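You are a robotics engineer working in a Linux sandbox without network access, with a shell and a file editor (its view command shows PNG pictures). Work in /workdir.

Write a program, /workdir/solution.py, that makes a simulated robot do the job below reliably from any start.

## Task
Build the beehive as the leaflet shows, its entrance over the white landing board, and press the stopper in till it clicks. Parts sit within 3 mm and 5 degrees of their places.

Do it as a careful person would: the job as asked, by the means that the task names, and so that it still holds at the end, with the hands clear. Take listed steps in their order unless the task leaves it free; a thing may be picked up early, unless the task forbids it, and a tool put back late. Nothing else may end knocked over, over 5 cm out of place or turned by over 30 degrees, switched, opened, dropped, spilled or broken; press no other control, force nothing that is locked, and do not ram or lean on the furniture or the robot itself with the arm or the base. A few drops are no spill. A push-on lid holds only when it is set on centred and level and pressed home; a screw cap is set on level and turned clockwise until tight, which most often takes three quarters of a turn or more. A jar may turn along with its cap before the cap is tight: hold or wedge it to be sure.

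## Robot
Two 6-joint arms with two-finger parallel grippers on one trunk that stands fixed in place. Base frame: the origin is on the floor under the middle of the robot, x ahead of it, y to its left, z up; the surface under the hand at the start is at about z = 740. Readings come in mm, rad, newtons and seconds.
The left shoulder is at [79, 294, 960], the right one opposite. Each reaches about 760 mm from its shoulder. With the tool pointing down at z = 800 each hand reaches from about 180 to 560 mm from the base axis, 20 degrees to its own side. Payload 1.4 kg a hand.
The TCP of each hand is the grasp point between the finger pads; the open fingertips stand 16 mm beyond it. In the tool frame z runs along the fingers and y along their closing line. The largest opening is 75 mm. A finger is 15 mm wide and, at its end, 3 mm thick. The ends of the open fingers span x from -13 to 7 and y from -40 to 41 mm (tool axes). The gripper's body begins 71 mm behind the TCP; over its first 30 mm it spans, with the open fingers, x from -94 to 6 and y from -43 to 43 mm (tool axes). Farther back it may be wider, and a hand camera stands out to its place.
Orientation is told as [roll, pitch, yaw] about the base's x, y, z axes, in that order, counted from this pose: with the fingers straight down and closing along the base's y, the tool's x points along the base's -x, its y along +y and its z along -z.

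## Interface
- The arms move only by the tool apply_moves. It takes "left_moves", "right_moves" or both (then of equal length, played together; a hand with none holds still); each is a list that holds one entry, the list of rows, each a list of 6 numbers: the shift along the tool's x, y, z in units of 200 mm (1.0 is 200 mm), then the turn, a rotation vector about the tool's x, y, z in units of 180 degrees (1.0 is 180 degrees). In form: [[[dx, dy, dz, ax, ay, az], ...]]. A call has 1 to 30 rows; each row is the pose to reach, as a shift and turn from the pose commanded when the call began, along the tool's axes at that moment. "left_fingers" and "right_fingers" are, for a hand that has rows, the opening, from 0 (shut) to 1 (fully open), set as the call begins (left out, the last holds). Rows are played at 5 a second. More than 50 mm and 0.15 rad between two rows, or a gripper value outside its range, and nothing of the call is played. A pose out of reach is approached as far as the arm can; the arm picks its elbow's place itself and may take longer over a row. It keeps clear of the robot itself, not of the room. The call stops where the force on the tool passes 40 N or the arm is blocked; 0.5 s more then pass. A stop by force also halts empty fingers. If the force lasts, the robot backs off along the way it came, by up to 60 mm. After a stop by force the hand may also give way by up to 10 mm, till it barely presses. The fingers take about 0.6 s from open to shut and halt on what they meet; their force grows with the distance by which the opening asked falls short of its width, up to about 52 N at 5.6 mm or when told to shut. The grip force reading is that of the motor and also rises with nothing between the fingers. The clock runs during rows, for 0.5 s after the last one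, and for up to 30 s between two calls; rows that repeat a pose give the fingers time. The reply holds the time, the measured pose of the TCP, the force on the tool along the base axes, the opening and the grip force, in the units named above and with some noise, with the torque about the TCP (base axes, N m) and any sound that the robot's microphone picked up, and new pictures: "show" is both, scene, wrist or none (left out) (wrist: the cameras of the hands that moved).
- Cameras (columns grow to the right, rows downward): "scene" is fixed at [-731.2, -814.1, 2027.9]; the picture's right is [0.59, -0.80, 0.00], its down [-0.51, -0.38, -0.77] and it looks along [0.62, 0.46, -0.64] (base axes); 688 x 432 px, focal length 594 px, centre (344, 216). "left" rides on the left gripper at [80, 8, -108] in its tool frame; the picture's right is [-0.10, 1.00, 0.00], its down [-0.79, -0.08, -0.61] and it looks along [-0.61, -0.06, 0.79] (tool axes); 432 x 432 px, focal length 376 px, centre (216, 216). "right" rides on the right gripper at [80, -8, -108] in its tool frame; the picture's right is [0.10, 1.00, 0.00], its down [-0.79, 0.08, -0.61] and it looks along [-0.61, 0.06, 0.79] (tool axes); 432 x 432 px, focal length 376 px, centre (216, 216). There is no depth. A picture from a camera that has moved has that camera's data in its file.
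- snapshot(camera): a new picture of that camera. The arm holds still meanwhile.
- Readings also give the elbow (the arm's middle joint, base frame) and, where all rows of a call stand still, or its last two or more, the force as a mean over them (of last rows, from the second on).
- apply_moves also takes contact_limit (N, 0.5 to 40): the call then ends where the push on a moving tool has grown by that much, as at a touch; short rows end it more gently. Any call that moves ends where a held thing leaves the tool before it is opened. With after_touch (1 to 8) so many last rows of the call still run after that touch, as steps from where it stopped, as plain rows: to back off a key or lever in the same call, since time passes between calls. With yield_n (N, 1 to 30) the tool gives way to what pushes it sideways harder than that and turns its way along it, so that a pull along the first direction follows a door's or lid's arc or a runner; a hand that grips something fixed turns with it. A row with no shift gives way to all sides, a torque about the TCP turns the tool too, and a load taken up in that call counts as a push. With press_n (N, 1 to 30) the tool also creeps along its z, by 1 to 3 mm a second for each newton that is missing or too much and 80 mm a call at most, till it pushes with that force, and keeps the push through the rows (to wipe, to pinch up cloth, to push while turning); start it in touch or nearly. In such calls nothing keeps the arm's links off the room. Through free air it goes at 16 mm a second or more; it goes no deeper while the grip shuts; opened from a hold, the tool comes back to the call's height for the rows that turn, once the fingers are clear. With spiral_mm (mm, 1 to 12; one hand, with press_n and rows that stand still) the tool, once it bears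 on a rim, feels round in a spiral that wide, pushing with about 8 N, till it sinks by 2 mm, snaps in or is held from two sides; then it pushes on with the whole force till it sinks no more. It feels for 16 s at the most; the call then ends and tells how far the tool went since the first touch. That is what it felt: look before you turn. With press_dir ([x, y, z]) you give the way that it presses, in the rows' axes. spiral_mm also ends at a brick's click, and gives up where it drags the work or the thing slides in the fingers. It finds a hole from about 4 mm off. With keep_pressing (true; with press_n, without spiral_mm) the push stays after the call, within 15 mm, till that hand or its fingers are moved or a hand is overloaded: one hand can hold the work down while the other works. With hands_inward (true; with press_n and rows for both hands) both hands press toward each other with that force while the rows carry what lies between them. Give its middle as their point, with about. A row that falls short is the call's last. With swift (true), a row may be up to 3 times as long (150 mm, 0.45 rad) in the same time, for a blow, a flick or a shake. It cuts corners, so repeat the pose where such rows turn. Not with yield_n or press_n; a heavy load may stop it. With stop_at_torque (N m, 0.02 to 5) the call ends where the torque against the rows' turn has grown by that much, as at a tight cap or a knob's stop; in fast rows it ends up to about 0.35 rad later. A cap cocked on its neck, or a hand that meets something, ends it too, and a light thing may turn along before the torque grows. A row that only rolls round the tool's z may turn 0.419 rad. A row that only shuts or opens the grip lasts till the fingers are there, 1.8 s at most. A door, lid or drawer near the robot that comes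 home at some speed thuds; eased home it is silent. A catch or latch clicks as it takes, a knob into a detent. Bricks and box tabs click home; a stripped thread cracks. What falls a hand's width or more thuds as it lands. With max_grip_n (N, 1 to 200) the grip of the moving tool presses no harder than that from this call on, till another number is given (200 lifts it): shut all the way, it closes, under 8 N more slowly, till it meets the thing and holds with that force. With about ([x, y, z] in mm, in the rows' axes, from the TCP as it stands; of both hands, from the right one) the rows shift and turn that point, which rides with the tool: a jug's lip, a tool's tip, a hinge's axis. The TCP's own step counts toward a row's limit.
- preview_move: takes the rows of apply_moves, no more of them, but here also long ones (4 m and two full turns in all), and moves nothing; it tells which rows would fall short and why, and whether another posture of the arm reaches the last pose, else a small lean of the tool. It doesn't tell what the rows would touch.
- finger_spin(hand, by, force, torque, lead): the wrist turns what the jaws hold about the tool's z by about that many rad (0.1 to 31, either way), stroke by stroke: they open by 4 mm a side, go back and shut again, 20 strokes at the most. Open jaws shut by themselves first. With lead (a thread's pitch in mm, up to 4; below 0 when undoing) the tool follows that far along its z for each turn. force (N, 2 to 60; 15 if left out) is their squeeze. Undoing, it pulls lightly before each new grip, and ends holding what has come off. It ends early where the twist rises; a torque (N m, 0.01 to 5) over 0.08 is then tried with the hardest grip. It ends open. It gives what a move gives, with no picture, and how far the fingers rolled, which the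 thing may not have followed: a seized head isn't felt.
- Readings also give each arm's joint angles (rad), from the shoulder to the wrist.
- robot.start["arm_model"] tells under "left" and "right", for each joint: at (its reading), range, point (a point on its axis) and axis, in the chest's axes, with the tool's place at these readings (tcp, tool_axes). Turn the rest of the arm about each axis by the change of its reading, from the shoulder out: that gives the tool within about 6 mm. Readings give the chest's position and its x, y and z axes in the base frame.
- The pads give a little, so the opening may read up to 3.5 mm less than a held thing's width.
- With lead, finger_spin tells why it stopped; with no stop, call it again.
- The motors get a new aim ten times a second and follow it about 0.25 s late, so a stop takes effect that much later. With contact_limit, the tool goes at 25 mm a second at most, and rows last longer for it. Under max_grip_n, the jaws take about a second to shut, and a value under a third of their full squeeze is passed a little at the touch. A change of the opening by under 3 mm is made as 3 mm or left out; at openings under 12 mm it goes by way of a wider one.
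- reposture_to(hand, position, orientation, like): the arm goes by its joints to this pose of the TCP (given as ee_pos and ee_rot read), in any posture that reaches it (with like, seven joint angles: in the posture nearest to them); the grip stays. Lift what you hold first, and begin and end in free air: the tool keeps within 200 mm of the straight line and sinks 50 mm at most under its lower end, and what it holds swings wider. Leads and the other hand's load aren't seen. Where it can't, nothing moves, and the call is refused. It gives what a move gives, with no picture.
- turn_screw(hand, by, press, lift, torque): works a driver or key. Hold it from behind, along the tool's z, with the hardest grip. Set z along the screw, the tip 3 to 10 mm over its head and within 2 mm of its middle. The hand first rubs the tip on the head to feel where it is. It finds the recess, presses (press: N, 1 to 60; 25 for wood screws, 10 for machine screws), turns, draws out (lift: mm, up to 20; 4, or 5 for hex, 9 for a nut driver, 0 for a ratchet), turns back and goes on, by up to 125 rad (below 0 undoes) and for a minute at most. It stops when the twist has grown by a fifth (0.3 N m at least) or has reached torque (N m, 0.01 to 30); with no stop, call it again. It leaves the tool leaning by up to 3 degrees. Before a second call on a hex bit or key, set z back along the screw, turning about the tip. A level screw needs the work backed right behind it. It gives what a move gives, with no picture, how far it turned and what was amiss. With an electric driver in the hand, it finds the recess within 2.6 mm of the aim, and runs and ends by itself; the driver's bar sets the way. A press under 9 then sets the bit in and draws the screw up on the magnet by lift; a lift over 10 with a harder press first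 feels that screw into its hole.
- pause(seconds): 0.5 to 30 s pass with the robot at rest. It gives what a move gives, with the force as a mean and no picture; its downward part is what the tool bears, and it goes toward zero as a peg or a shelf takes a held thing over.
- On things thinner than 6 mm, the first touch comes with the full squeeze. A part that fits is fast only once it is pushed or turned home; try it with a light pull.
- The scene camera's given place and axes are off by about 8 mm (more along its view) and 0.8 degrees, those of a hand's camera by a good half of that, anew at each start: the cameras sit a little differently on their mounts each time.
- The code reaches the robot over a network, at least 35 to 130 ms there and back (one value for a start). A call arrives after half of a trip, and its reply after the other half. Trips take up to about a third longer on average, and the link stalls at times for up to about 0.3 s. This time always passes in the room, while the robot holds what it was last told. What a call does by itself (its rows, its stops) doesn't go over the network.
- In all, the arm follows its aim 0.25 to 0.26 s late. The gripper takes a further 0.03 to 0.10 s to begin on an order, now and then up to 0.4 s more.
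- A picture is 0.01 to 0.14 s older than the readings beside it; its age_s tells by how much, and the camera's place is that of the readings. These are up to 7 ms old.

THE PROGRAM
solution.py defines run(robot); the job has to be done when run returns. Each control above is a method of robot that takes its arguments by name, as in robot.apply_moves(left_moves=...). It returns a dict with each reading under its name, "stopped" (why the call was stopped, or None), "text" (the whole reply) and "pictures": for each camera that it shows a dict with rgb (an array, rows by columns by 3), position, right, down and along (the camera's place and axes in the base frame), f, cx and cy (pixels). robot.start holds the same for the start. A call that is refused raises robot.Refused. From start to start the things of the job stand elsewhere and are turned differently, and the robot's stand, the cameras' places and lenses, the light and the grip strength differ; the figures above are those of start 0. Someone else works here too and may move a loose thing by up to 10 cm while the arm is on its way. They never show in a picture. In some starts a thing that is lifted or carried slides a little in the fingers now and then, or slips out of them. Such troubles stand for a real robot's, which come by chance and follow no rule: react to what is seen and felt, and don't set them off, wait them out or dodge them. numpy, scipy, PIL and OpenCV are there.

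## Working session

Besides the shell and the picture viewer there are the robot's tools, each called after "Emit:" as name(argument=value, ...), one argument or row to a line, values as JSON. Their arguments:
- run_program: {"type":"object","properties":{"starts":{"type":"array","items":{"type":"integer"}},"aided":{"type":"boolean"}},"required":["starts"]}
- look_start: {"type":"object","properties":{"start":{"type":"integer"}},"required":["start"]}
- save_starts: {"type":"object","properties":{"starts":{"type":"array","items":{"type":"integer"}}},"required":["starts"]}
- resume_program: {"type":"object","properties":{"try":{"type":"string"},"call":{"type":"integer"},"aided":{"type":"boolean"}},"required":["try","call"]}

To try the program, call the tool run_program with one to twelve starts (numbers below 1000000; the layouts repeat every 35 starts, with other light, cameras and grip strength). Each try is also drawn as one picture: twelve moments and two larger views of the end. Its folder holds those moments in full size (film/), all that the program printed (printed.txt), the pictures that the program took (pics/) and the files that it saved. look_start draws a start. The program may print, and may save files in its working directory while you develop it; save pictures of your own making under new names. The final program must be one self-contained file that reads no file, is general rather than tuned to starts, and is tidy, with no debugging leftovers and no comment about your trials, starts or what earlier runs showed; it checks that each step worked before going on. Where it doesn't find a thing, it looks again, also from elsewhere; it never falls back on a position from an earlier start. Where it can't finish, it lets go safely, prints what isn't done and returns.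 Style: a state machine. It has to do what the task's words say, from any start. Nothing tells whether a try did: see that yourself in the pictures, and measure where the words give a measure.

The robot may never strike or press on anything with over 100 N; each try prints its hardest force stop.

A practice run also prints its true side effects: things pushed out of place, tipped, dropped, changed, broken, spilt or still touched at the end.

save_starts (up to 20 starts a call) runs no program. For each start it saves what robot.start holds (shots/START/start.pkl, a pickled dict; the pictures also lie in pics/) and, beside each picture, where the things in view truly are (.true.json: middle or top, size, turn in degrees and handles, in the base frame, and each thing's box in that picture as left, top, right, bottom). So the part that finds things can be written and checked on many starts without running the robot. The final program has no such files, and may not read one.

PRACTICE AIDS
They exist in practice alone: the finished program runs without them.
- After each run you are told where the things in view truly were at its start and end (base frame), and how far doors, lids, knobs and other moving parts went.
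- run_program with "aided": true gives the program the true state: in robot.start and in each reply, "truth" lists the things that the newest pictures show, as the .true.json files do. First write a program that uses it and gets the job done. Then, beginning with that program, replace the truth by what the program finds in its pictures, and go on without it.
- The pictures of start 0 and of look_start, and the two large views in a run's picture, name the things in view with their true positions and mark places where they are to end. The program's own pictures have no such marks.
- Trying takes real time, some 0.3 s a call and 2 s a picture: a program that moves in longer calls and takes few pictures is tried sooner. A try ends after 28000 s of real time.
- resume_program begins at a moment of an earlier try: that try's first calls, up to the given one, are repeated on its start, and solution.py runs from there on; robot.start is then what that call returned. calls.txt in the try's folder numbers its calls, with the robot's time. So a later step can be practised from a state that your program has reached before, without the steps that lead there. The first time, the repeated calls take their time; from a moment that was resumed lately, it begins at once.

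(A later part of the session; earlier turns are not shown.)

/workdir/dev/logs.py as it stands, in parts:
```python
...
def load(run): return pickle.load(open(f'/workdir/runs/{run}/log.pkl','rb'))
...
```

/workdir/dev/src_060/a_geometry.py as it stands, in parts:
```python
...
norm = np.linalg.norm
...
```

```bash
cd /workdir; cat > dev/t_visits.py <<'E'
import sys,glob,json,numpy as np,cv2
rows=[]
for d in sys.argv[1:]:
    fs=sorted(f for f in glob.glob(f'/workdir/runs/{d}/pics/*.json') if 'scene' not in f)[14:]
    J=[json.load(open(f)) for f in fs]
    def tcp(j,side):
        s=1 if side=='left' else -1
        R=np.array([[-0.10*s,1,0],[-0.79,-0.08*s,-0.61],[-0.61,-0.06*s,0.79]])
        return np.array(j['position'])+np.array([j['right'],j['down'],j['along']]).T@(R@-np.array([80,8*s,-108]))
    T=np.array([tcp(j,f.split('_')[-1][:-5]) for j,f in zip(J,fs)])
    hive=T[-1]
    near=np.linalg.norm(T[:,:2]-hive[:2],axis=1)<105
    # the picture after letting go: it rises by about 55 mm straight up from the one before
    pick=[i for i in range(1,len(fs)) if near[i] and near[i-1] and T[i,2]-T[i-1,2]>38 and np.linalg.norm(T[i,:2]-T[i-1,:2])<22]
    ims=[cv2.resize(cv2.imread(fs[i][:-4]+'png')[:300,36:396],None,fx=.42,fy=.42,interpolation=cv2.INTER_AREA) for i in pick][:12]
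    for im,i in zip(ims,pick): cv2.putText(im,d[-3:]+' '+fs[i].split('/')[-1][:3],(2,12),0,0.4,(0,255,255),1)
    ims+=[np.zeros((126,151,3),np.uint8)]*(12-len(ims)); rows.append(np.hstack(ims))
cv2.imwrite('/workdir/pics/m.png',np.vstack(rows))
E
python3 dev/t_visits.py $(cd runs; ls -d 060_*)
```

```text
(no output)
```

View /workdir/pics/m.png

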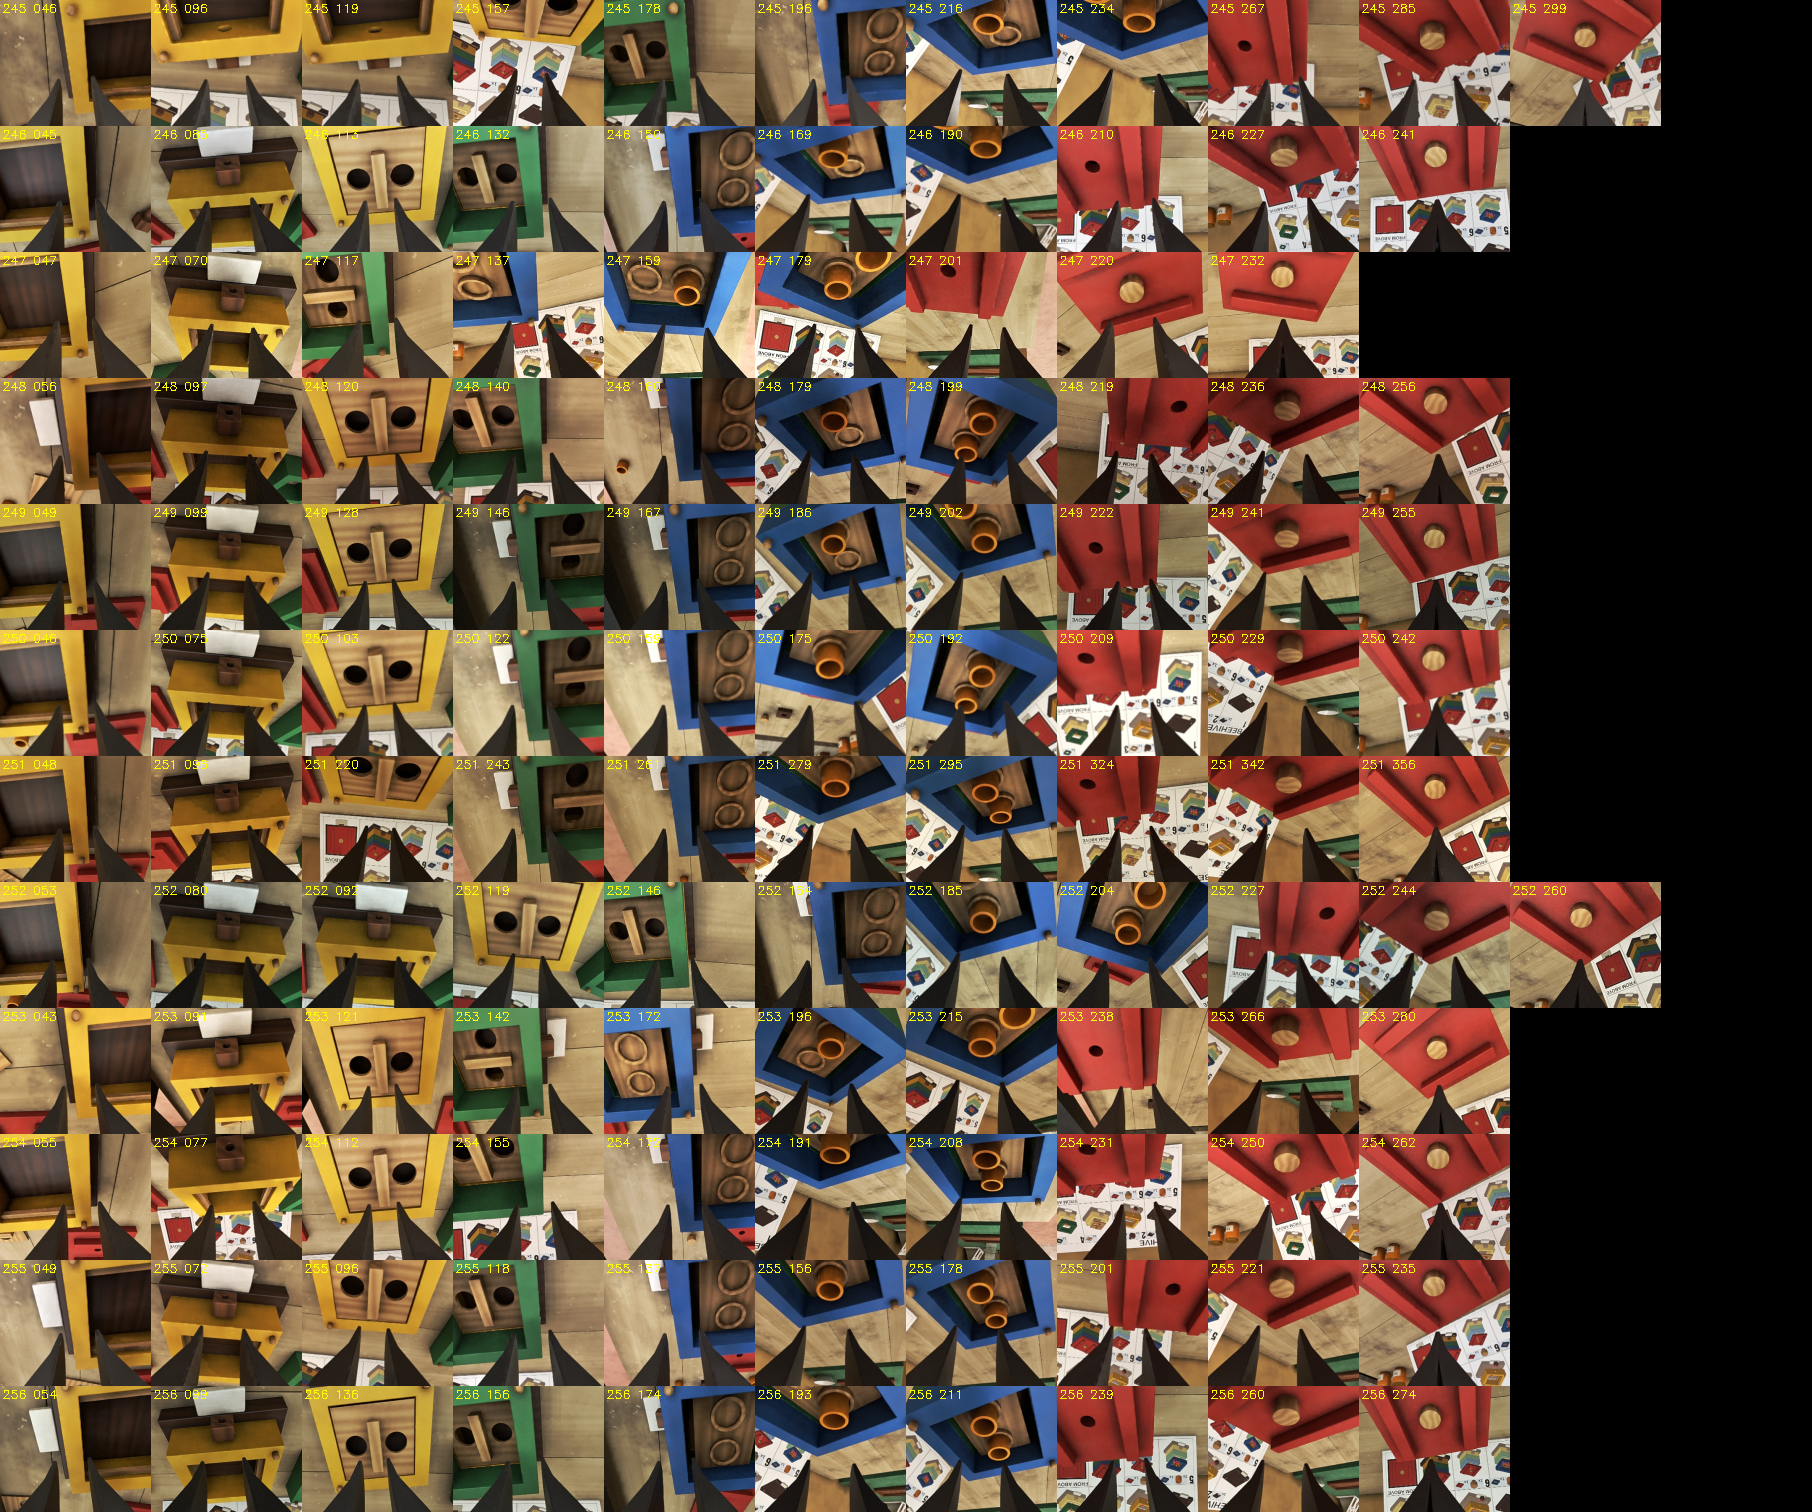

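Emit:
run_program(
  starts=[257,258,259,260,261,262,263,264,265,266,267,268],
  aided=false,
)

```text
start 257: the program ran to its end; ended at 478 s after 197 calls; force stops 0; side effects: none; picture: runs/063_start257/film.png
truly, at the start (base frame, mm): hive floor middle [510.0, 154.0, 759.0], turned 170.0 degrees; yellow nest box middle [285.0, 301.0, 770.0], turned 106.0 degrees; entrance spout middle [348.0, 2.0, 753.0], turned -113.0 degrees; brood divider middle [261.0, 105.0, 752.0], turned 59.0 degrees; green brood box middle [470.0, 391.0, 770.0], turned -92.0 degrees; blue honey box middle [507.0, 579.0, 763.0], turned -24.0 degrees; feeder cup middle [622.0, -185.0, 753.0], turned -68.0 degrees; feeder cup middle [328.0, -136.0, 753.0], turned 153.0 degrees; red hive roof middle [483.0, -65.0, 758.0], turned -2.0 degrees; vent stopper middle [244.0, -92.0, 753.0], turned -21.0 degrees; stopper holder middle [420.0, -245.0, 748.0], turned -90.0 degrees; leaflet middle [724.0, 132.0, 873.0], turned -89.0 degrees
truly, at the end (base frame, mm): hive floor middle [510.0, 154.0, 759.0], turned 170.0 degrees; yellow nest box middle [507.0, 139.0, 798.0], turned 170.0 degrees; green brood box middle [507.0, 139.0, 848.0], turned 170.0 degrees; blue honey box middle [507.0, 139.0, 891.0], turned -9.0 degrees; red hive roof middle [507.0, 139.0, 922.0], turned -9.0 degrees; vent stopper middle [507.0, 139.0, 924.0], turned 28.0 degrees; stopper holder middle [420.0, -245.0, 748.0], turned -90.0 degrees
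89 s: the yellow nest box is in its place.
124 s: the entrance spout is in its place.
198 s: the brood divider is in its place.
235 s: the green brood box is in its place.
273 s: the blue honey box is in its place.
321 s: the feeder cup is in its place.
366 s: the feeder cup is in its place.
409 s: the red hive roof is in its place.
473 s: the vent stopper is in its place.

start 258: the program ran to its end; ended at 492 s after 205 calls; force stops 0; side effects: none; picture: runs/063_start258/film.png
truly, at the start (base frame, mm): hive floor middle [395.0, 70.0, 759.0], turned 2.0 degrees; yellow nest box middle [335.0, 292.0, 770.0], turned -88.0 degrees; entrance spout middle [507.0, -376.0, 753.0], turned -29.0 degrees; brood divider middle [317.0, -260.0, 752.0], turned -177.0 degrees; green brood box middle [523.0, 275.0, 770.0], turned -1.0 degrees; blue honey box middle [505.0, 491.0, 763.0], turned 134.0 degrees; feeder cup middle [545.0, -314.0, 753.0], turned -158.0 degrees; feeder cup middle [514.0, -464.0, 753.0], turned -145.0 degrees; red hive roof middle [488.0, -160.0, 758.0], turned -102.0 degrees; vent stopper middle [600.0, -297.0, 753.0], turned -40.0 degrees; stopper holder middle [420.0, -345.0, 748.0], turned -90.0 degrees; leaflet middle [733.0, 0.0, 873.0], turned -86.0 degrees
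truly, at the end (base frame, mm): hive floor middle [395.0, 70.0, 759.0], turned 2.0 degrees; yellow nest box middle [395.0, 85.0, 798.0], turned 1.0 degrees; entrance spout middle [396.0, 14.0, 791.0], turned 2.0 degrees; green brood box middle [394.0, 85.0, 848.0], turned 1.0 degrees; blue honey box middle [394.0, 84.0, 891.0], turned -179.0 degrees; red hive roof middle [393.0, 84.0, 922.0], turned 1.0 degrees; vent stopper middle [393.0, 84.0, 924.0], turned 5.0 degrees; stopper holder middle [420.0, -345.0, 748.0], turned -90.0 degrees
90 s: the yellow nest box is in its place.
142 s: the entrance spout is in its place.
224 s: the brood divider is in its place.
266 s: the green brood box is in its place.
302 s: the blue honey box is in its place.
344 s: the feeder cup is in its place.
384 s: the feeder cup is in its place.
424 s: the red hive roof is in its place.
465 s: the vent stopper is in its place.

start 259: the program ran to its end; ended at 579 s after 239 calls; force stops 0; side effects: none; picture: runs/063_start259/film.png
truly, at the start (base frame, mm): hive floor middle [477.0, 116.0, 759.0], turned 8.0 degrees; yellow nest box middle [309.0, 390.0, 770.0], turned -160.0 degrees; entrance spout middle [269.0, 21.0, 753.0], turned -28.0 degrees; brood divider middle [297.0, -125.0, 752.0], turned -19.0 degrees; green brood box middle [507.0, 316.0, 770.0], turned -88.0 degrees; blue honey box middle [590.0, 528.0, 763.0], turned -116.0 degrees; feeder cup middle [596.0, -243.0, 753.0], turned -14.0 degrees; feeder cup middle [436.0, -447.0, 753.0], turned -173.0 degrees; red hive roof middle [505.0, -85.0, 758.0], turned -90.0 degrees; vent stopper middle [456.0, -205.0, 753.0], turned 164.0 degrees; stopper holder middle [420.0, -295.0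, 748.0], turned -90.0 degrees; leaflet middle [709.0, 100.0, 873.0], turned -91.0 degrees
truly, at the end (base frame, mm): hive floor middle [477.0, 116.0, 759.0], turned 8.0 degrees; yellow nest box middle [475.0, 131.0, 798.0], turned 8.0 degrees; green brood box middle [475.0, 131.0, 848.0], turned -172.0 degrees; blue honey box middle [475.0, 131.0, 891.0], turned -172.0 degrees; red hive roof middle [474.0, 131.0, 922.0], turned -172.0 degrees; vent stopper middle [474.0, 131.0, 924.0], turned -166.0 degrees; stopper holder middle [420.0, -295.0, 748.0], turned -90.0 degrees
135 s: the yellow nest box is in its place.
215 s: the entrance spout is in its place.
289 s: the brood divider is in its place.
337 s: the green brood box is in its place.
382 s: the blue honey box is in its place.
420 s: the feeder cup is in its place.
456 s: the feeder cup is in its place.
516 s: the red hive roof is in its place.
575 s: the vent stopper is in its place.

start 260: the program ran to its end; ended at 520 s after 208 calls; force stops 0; side effects: none; picture: runs/063_start260/film.png
truly, at the start (base frame, mm): hive floor middle [413.0, 125.0, 759.0], turned -88.0 degrees; yellow nest box middle [328.0, 357.0, 770.0], turned -55.0 degrees; entrance spout middle [367.0, -184.0, 753.0], turned 23.0 degrees; brood divider middle [295.0, -69.0, 752.0], turned 62.0 degrees; green brood box middle [515.0, 320.0, 770.0], turned -90.0 degrees; blue honey box middle [413.0, 577.0, 763.0], turned 120.0 degrees; feeder cup middle [476.0, -403.0, 753.0], turned 159.0 degrees; feeder cup middle [644.0, -256.0, 753.0], turned 45.0 degrees; red hive roof middle [505.0, -116.0, 758.0], turned -94.0 degrees; vent stopper middle [576.0, -310.0, 753.0], turned 169.0 degrees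; stopper holder middle [420.0, -295.0, 748.0], turned -90.0 degrees
truly, at the end (base frame, mm): hive floor middle [413.0, 125.0, 759.0], turned -88.0 degrees; yellow nest box middle [428.0, 126.0, 798.0], turned -88.0 degrees; entrance spout middle [357.0, 123.0, 791.0], turned -88.0 degrees; green brood box middle [428.0, 125.0, 848.0], turned -88.0 degrees; blue honey box middle [428.0, 125.0, 891.0], turned 92.0 degrees; red hive roof middle [427.0, 125.0, 922.0], turned -88.0 degrees; vent stopper middle [427.0, 125.0, 924.0], turned -145.0 degrees; stopper holder middle [420.0, -295.0, 748.0], turned -90.0 degrees
91 s: the yellow nest box is in its place.
133 s: the entrance spout is in its place.
195 s: the brood divider is in its place.
281 s: the green brood box is in its place.
318 s: the blue honey box is in its place.
364 s: the feeder cup is in its place.
405 s: the feeder cup is in its place.
449 s: the red hive roof is in its place.
496 s: the vent stopper is in its place.

start 261: the program ran to its end; ended at 557 s after 232 calls; force stops 0; side effects: none; picture: runs/063_start261/film.png
truly, at the start (base frame, mm): hive floor middle [340.0, 120.0, 759.0], turned -90.0 degrees; yellow nest box middle [242.0, 315.0, 770.0], turned -73.0 degrees; entrance spout middle [293.0, -2.0, 753.0], turned -168.0 degrees; brood divider middle [243.0, -217.0, 752.0], turned -23.0 degrees; green brood box middle [487.0, 345.0, 770.0], turned 15.0 degrees; blue honey box middle [390.0, 578.0, 763.0], turned -24.0 degrees; feeder cup middle [203.0, -88.0, 753.0], turned 12.0 degrees; feeder cup middle [487.0, -237.0, 753.0], turned -138.0 degrees; red hive roof middle [491.0, -73.0, 758.0], turned -94.0 degrees; vent stopper middle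 [662.0, -171.0, 753.0], turned -3.0 degrees; stopper holder middle [370.0, -295.0, 748.0], turned -90.0 degrees; leaflet middle [698.0, 108.0, 873.0], turned -88.0 degrees
truly, at the end (base frame, mm): hive floor middle [340.0, 120.0, 759.0], turned -90.0 degrees; yellow nest box middle [355.0, 120.0, 798.0], turned -90.0 degrees; entrance spout middle [284.0, 120.0, 791.0], turned -90.0 degrees; green brood box middle [355.0, 120.0, 848.0], turned -90.0 degrees; red hive roof middle [354.0, 121.0, 922.0], turned -90.0 degrees; vent stopper middle [354.0, 121.0, 924.0], turned 45.0 degrees; stopper holder middle [370.0, -295.0, 748.0], turned -90.0 degrees
99 s: the yellow nest box is in its place.
180 s: the entrance spout is in its place.
228 s: the brood divider is in its place.
270 s: the green brood box is in its place.
308 s: the blue honey box is in its place.
346 s: the feeder cup is in its place.
395 s: the feeder cup is in its place.
442 s: the red hive roof is in its place.
554 s: the vent stopper is in its place.

start 262: the program ran to its end; ended at 535 s after 221 calls; force stops 0; side effects: none; picture: runs/063_start262/film.png
truly, at the start (base frame, mm): hive floor middle [384.0, 122.0, 759.0], turned -98.0 degrees; yellow nest box middle [229.0, 426.0, 770.0], turned 12.0 degrees; entrance spout middle [592.0, -230.0, 753.0], turned 136.0 degrees; brood divider middle [212.0, -126.0, 752.0], turned -128.0 degrees; green brood box middle [452.0, 323.0, 770.0], turned -97.0 degrees; blue honey box middle [464.0, 548.0, 763.0], turned -101.0 degrees; feeder cup middle [338.0, -415.0, 753.0], turned 54.0 degrees; feeder cup middle [252.0, -336.0, 753.0], turned -50.0 degrees; red hive roof middle [456.0, -80.0, 758.0],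 turned -87.0 degrees; vent stopper middle [317.0, -167.0, 753.0], turned -20.0 degrees; stopper holder middle [370.0, -295.0, 748.0], turned -90.0 degrees
truly, at the end (base frame, mm): hive floor middle [384.0, 122.0, 759.0], turned -98.0 degrees; yellow nest box middle [400.0, 120.0, 798.0], turned -98.0 degrees; entrance spout middle [329.0, 130.0, 791.0], turned -98.0 degrees; green brood box middle [399.0, 120.0, 848.0], turned -98.0 degrees; blue honey box middle [399.0, 119.0, 891.0], turned 82.0 degrees; red hive roof middle [398.0, 119.0, 922.0], turned -98.0 degrees; vent stopper middle [398.0, 119.0, 924.0], turned 19.0 degrees; stopper holder middle [370.0, -295.0, 748.0], turned -90.0 degrees
90 s: the yellow nest box is in its place.
203 s: the entrance spout is in its place.
266 s: the brood divider is in its place.
300 s: the green brood box is in its place.
349 s: the blue honey box is in its place.
394 s: the feeder cup is in its place.
432 s: the feeder cup is in its place.
477 s: the red hive roof is in its place.
531 s: the vent stopper is in its place.

start 263: the program ran to its end; ended at 540 s after 226 calls; force stops 0; side effects: none; picture: runs/063_start263/film.png
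truly, at the start (base frame, mm): hive floor middle [436.0, 138.0, 759.0], turned -91.0 degrees; yellow nest box middle [255.0, 324.0, 770.0], turned -76.0 degrees; entrance spout middle [332.0, -63.0, 753.0], turned 71.0 degrees; brood divider middle [219.0, 42.0, 752.0], turned -163.0 degrees; green brood box middle [432.0, 339.0, 770.0], turned -85.0 degrees; blue honey box middle [433.0, 548.0, 763.0], turned 72.0 degrees; feeder cup middle [319.0, -356.0, 753.0], turned 88.0 degrees; feeder cup middle [285.0, -198.0, 753.0], turned 146.0 degrees; red hive roof middle [578.0, -230.0, 758.0], turned 176.0 degrees; vent stopper middle [482.0, -99.0, 753.0], turned -143.0 degrees; stopper holder middle [370.0, -295.0, 748.0], turned -90.0 degrees; leaflet middle [683.0, 114.0, 873.0], turned -87.0 degrees
truly, at the end (base frame, mm): hive floor middle [436.0, 138.0, 759.0], turned -91.0 degrees; yellow nest box middle [451.0, 138.0, 798.0], turned -91.0 degrees; entrance spout middle [379.0, 139.0, 791.0], turned -90.0 degrees; green brood box middle [451.0, 138.0, 848.0], turned -91.0 degrees; blue honey box middle [451.0, 138.0, 891.0], turned -90.0 degrees; red hive roof middle [450.0, 138.0, 922.0], turned -90.0 degrees; vent stopper middle [450.0, 138.0, 924.0], turned -110.0 degrees; stopper holder middle [370.0, -295.0, 748.0], turned -90.0 degrees
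92 s: the yellow nest box is in its place.
174 s: the entrance spout is in its place.
217 s: the brood divider is in its place.
260 s: the green brood box is in its place.
301 s: the blue honey box is in its place.
345 s: the feeder cup is in its place.
391 s: the feeder cup is in its place.
474 s: the red hive roof is in its place.
536 s: the vent stopper is in its place.

start 264: the program ran to its end; ended at 598 s after 256 calls; force stops 0; side effects: none; picture: runs/063_start264/film.png
truly, at the start (base frame, mm): hive floor middle [371.0, 63.0, 759.0], turned 98.0 degrees; yellow nest box middle [289.0, 287.0, 770.0], turned -102.0 degrees; entrance spout middle [318.0, -98.0, 753.0], turned 74.0 degrees; brood divider middle [263.0, -254.0, 752.0], turned 4.0 degrees; green brood box middle [465.0, 270.0, 770.0], turned -90.0 degrees; blue honey box middle [327.0, 523.0, 763.0], turned 83.0 degrees; feeder cup middle [617.0, -280.0, 753.0], turned 68.0 degrees; feeder cup middle [220.0, -136.0, 753.0], turned 53.0 degrees; red hive roof middle [443.0, -163.0, 758.0], turned -93.0 degrees; vent stopper middle [432.0, -440.0, 753.0], turned 42.0 degrees; stopper holder middle [370.0, -345.0, 748.0], turned -90.0 degrees; leaflet middle [670.0, 81.0, 873.0], turned -95.0 degrees
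truly, at the end (base frame, mm): hive floor middle [371.0, 63.0, 759.0], turned 98.0 degrees; yellow nest box middle [356.0, 61.0, 798.0], turned 98.0 degrees; green brood box middle [355.0, 61.0, 848.0], turned -82.0 degrees; blue honey box middle [355.0, 61.0, 891.0], turned -82.0 degrees; red hive roof middle [355.0, 60.0, 922.0], turned -82.0 degrees; vent stopper middle [355.0, 60.0, 924.0], turned 112.0 degrees; stopper holder middle [370.0, -345.0, 748.0], turned -90.0 degrees
88 s: the yellow nest box is in its place.
204 s: the entrance spout is in its place.
251 s: the brood divider is in its place.
349 s: the green brood box is in its place.
392 s: the blue honey box is in its place.
444 s: the feeder cup is in its place.
489 s: the feeder cup is in its place.
526 s: the red hive roof is in its place.
569 s: the vent stopper is in its place.

start 265: the program ran to its end; ended at 492 s after 206 calls; force stops 0; side effects: none; picture: runs/063_start265/film.png
truly, at the start (base frame, mm): hive floor middle [345.0, 114.0, 759.0], turned -176.0 degrees; yellow nest box middle [365.0, 327.0, 770.0], turned -95.0 degrees; entrance spout middle [394.0, -70.0, 753.0], turned -11.0 degrees; brood divider middle [330.0, -189.0, 752.0], turned 175.0 degrees; green brood box middle [545.0, 257.0, 770.0], turned -109.0 degrees; blue honey box middle [477.0, 545.0, 763.0], turned -69.0 degrees; feeder cup middle [648.0, -274.0, 753.0], turned 87.0 degrees; feeder cup middle [460.0, -394.0, 753.0], turned 92.0 degrees; red hive roof middle [607.0, -38.0, 758.0], turned -94.0 degrees; vent stopper middle [606.0, -197.0, 753.0], turned -122.0 degrees; stopper holder middle [470.0, -295.0, 748.0], turned -90.0 degrees
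truly, at the end (base frame, mm): hive floor middle [345.0, 113.0, 759.0], turned -176.0 degrees; yellow nest box middle [346.0, 98.0, 798.0], turned -176.0 degrees; green brood box middle [346.0, 98.0, 848.0], turned -176.0 degrees; red hive roof middle [345.0, 97.0, 922.0], turned 4.0 degrees; vent stopper middle [345.0, 97.0, 924.0], turned -81.0 degrees; stopper holder middle [470.0, -295.0, 748.0], turned -90.0 degrees
90 s: the yellow nest box is in its place.
143 s: the entrance spout is in its place.
199 s: the brood divider is in its place.
240 s: the green brood box is in its place.
280 s: the blue honey box is in its place.
329 s: the feeder cup is in its place.
385 s: the feeder cup is in its place.
428 s: the red hive roof is in its place.
467 s: the vent stopper is in its place.

start 266: the program ran to its end; ended at 563 s after 225 calls; force stops 0; side effects: none; picture: runs/063_start266/film.png
truly, at the start (base frame, mm): hive floor middle [462.0, 112.0, 759.0], turned -91.0 degrees; yellow nest box middle [337.0, 314.0, 770.0], turned 157.0 degrees; entrance spout middle [468.0, -371.0, 753.0], turned 172.0 degrees; brood divider middle [346.0, -140.0, 752.0], turned -9.0 degrees; green brood box middle [540.0, 292.0, 770.0], turned -92.0 degrees; blue honey box middle [514.0, 580.0, 763.0], turned 20.0 degrees; feeder cup middle [249.0, 71.0, 753.0], turned 20.0 degrees; feeder cup middle [788.0, -148.0, 753.0], turned -38.0 degrees; red hive roof middle [545.0, -123.0, 758.0], turned -86.0 degrees; vent stopper middle [417.0, -234.0, 753.0], turned 12.0 degrees; stopper holder middle [470.0, -295.0, 748.0], turned -90.0 degrees
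truly, at the end (base frame, mm): hive floor middle [462.0, 112.0, 759.0], turned -91.0 degrees; yellow nest box middle [477.0, 112.0, 798.0], turned -91.0 degrees; entrance spout middle [405.0, 112.0, 791.0], turned -91.0 degrees; green brood box middle [477.0, 112.0, 848.0], turned -91.0 degrees; red hive roof middle [476.0, 111.0, 922.0], turned -91.0 degrees; vent stopper middle [476.0, 111.0, 924.0], turned 40.0 degrees; stopper holder middle [470.0, -295.0, 748.0], turned -90.0 degrees
89 s: the yellow nest box is in its place.
136 s: the entrance spout is in its place.
195 s: the brood divider is in its place.
230 s: the green brood box is in its place.
276 s: the blue honey box is in its place.
312 s: the feeder cup is in its place.
458 s: the feeder cup is in its place.
495 s: the red hive roof is in its place.
539 s: the vent stopper is in its place.

start 267: the program ran to its end; ended at 482 s after 200 calls; force stops 0; side effects: none; picture: runs/063_start267/film.png
truly, at the start (base frame, mm): hive floor middle [391.0, 164.0, 759.0], turned -91.0 degrees; yellow nest box middle [332.0, 365.0, 770.0], turned 89.0 degrees; entrance spout middle [528.0, 66.0, 753.0], turned 152.0 degrees; brood divider middle [344.0, -125.0, 752.0], turned -1.0 degrees; green brood box middle [501.0, 364.0, 770.0], turned -91.0 degrees; blue honey box middle [526.0, 608.0, 763.0], turned 69.0 degrees; feeder cup middle [386.0, -320.0, 753.0], turned -123.0 degrees; feeder cup middle [604.0, -326.0, 753.0], turned -60.0 degrees; red hive roof middle [508.0, -75.0, 758.0], turned -91.0 degrees; vent stopper middle [636.0, -253.0, 753.0], turned -91.0 degrees; stopper holder middle [420.0, -245.0, 748.0], turned -90.0 degrees; leaflet middle [719.0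, 143.0, 873.0], turned -94.0 degrees
truly, at the end (base frame, mm): hive floor middle [391.0, 164.0, 759.0], turned -91.0 degrees; yellow nest box middle [406.0, 164.0, 798.0], turned -91.0 degrees; entrance spout middle [335.0, 165.0, 791.0], turned -91.0 degrees; green brood box middle [406.0, 163.0, 848.0], turned -91.0 degrees; blue honey box middle [405.0, 163.0, 891.0], turned -91.0 degrees; red hive roof middle [405.0, 162.0, 922.0], turned -91.0 degrees; vent stopper middle [405.0, 162.0, 924.0], turned -56.0 degrees; stopper holder middle [420.0, -245.0, 748.0], turned -90.0 degrees
95 s: the yellow nest box is in its place.
143 s: the entrance spout is in its place.
190 s: the brood divider is in its place.
227 s: the green brood box is in its place.
268 s: the blue honey box is in its place.
313 s: the feeder cup is in its place.
353 s: the feeder cup is in its place.
409 s: the red hive roof is in its place.
454 s: the vent stopper is in its place.

start 268: the program ran to its end; ended at 584 s after 240 calls; force stops 0; side effects: none; picture: runs/063_start268/film.png
truly, at the start (base frame, mm): hive floor middle [340.0, 67.0, 759.0], turned -94.0 degrees; yellow nest box middle [352.0, 290.0, 770.0], turned -85.0 degrees; entrance spout middle [503.0, -334.0, 753.0], turned -176.0 degrees; brood divider middle [359.0, -134.0, 752.0], turned -10.0 degrees; green brood box middle [525.0, 279.0, 770.0], turned -94.0 degrees; blue honey box middle [528.0, 498.0, 763.0], turned 165.0 degrees; feeder cup middle [318.0, -228.0, 753.0], turned -139.0 degrees; feeder cup middle [259.0, -171.0, 753.0], turned -159.0 degrees; red hive roof middle [511.0, -136.0, 758.0], turned -91.0 degrees; vent stopper middle [605.0, -389.0, 753.0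], turned 104.0 degrees; stopper holder middle [420.0, -345.0, 748.0], turned -90.0 degrees; leaflet middle [726.0, 56.0, 873.0], turned -94.0 degrees
truly, at the end (base frame, mm): hive floor middle [340.0, 67.0, 759.0], turned -94.0 degrees; yellow nest box middle [356.0, 65.0, 798.0], turned -94.0 degrees; entrance spout middle [284.0, 70.0, 791.0], turned -94.0 degrees; green brood box middle [355.0, 65.0, 848.0], turned -94.0 degrees; blue honey box middle [355.0, 65.0, 891.0], turned 86.0 degrees; red hive roof middle [355.0, 64.0, 922.0], turned -94.0 degrees; vent stopper middle [355.0, 64.0, 924.0], turned 176.0 degrees; stopper holder middle [420.0, -345.0, 748.0], turned -90.0 degrees
88 s: the yellow nest box is in its place.
133 s: the entrance spout is in its place.
288 s: the brood divider is in its place.
325 s: the green brood box is in its place.
364 s: the blue honey box is in its place.
408 s: the feeder cup is in its place.
454 s: the feeder cup is in its place.
510 s: the red hive roof is in its place.
558 s: the vent stopper is in its place.
```

```bash
cd /workdir; python3 dev/t_visits.py $(cd runs; ls -d 063_*)
```

```text
(no output)
```

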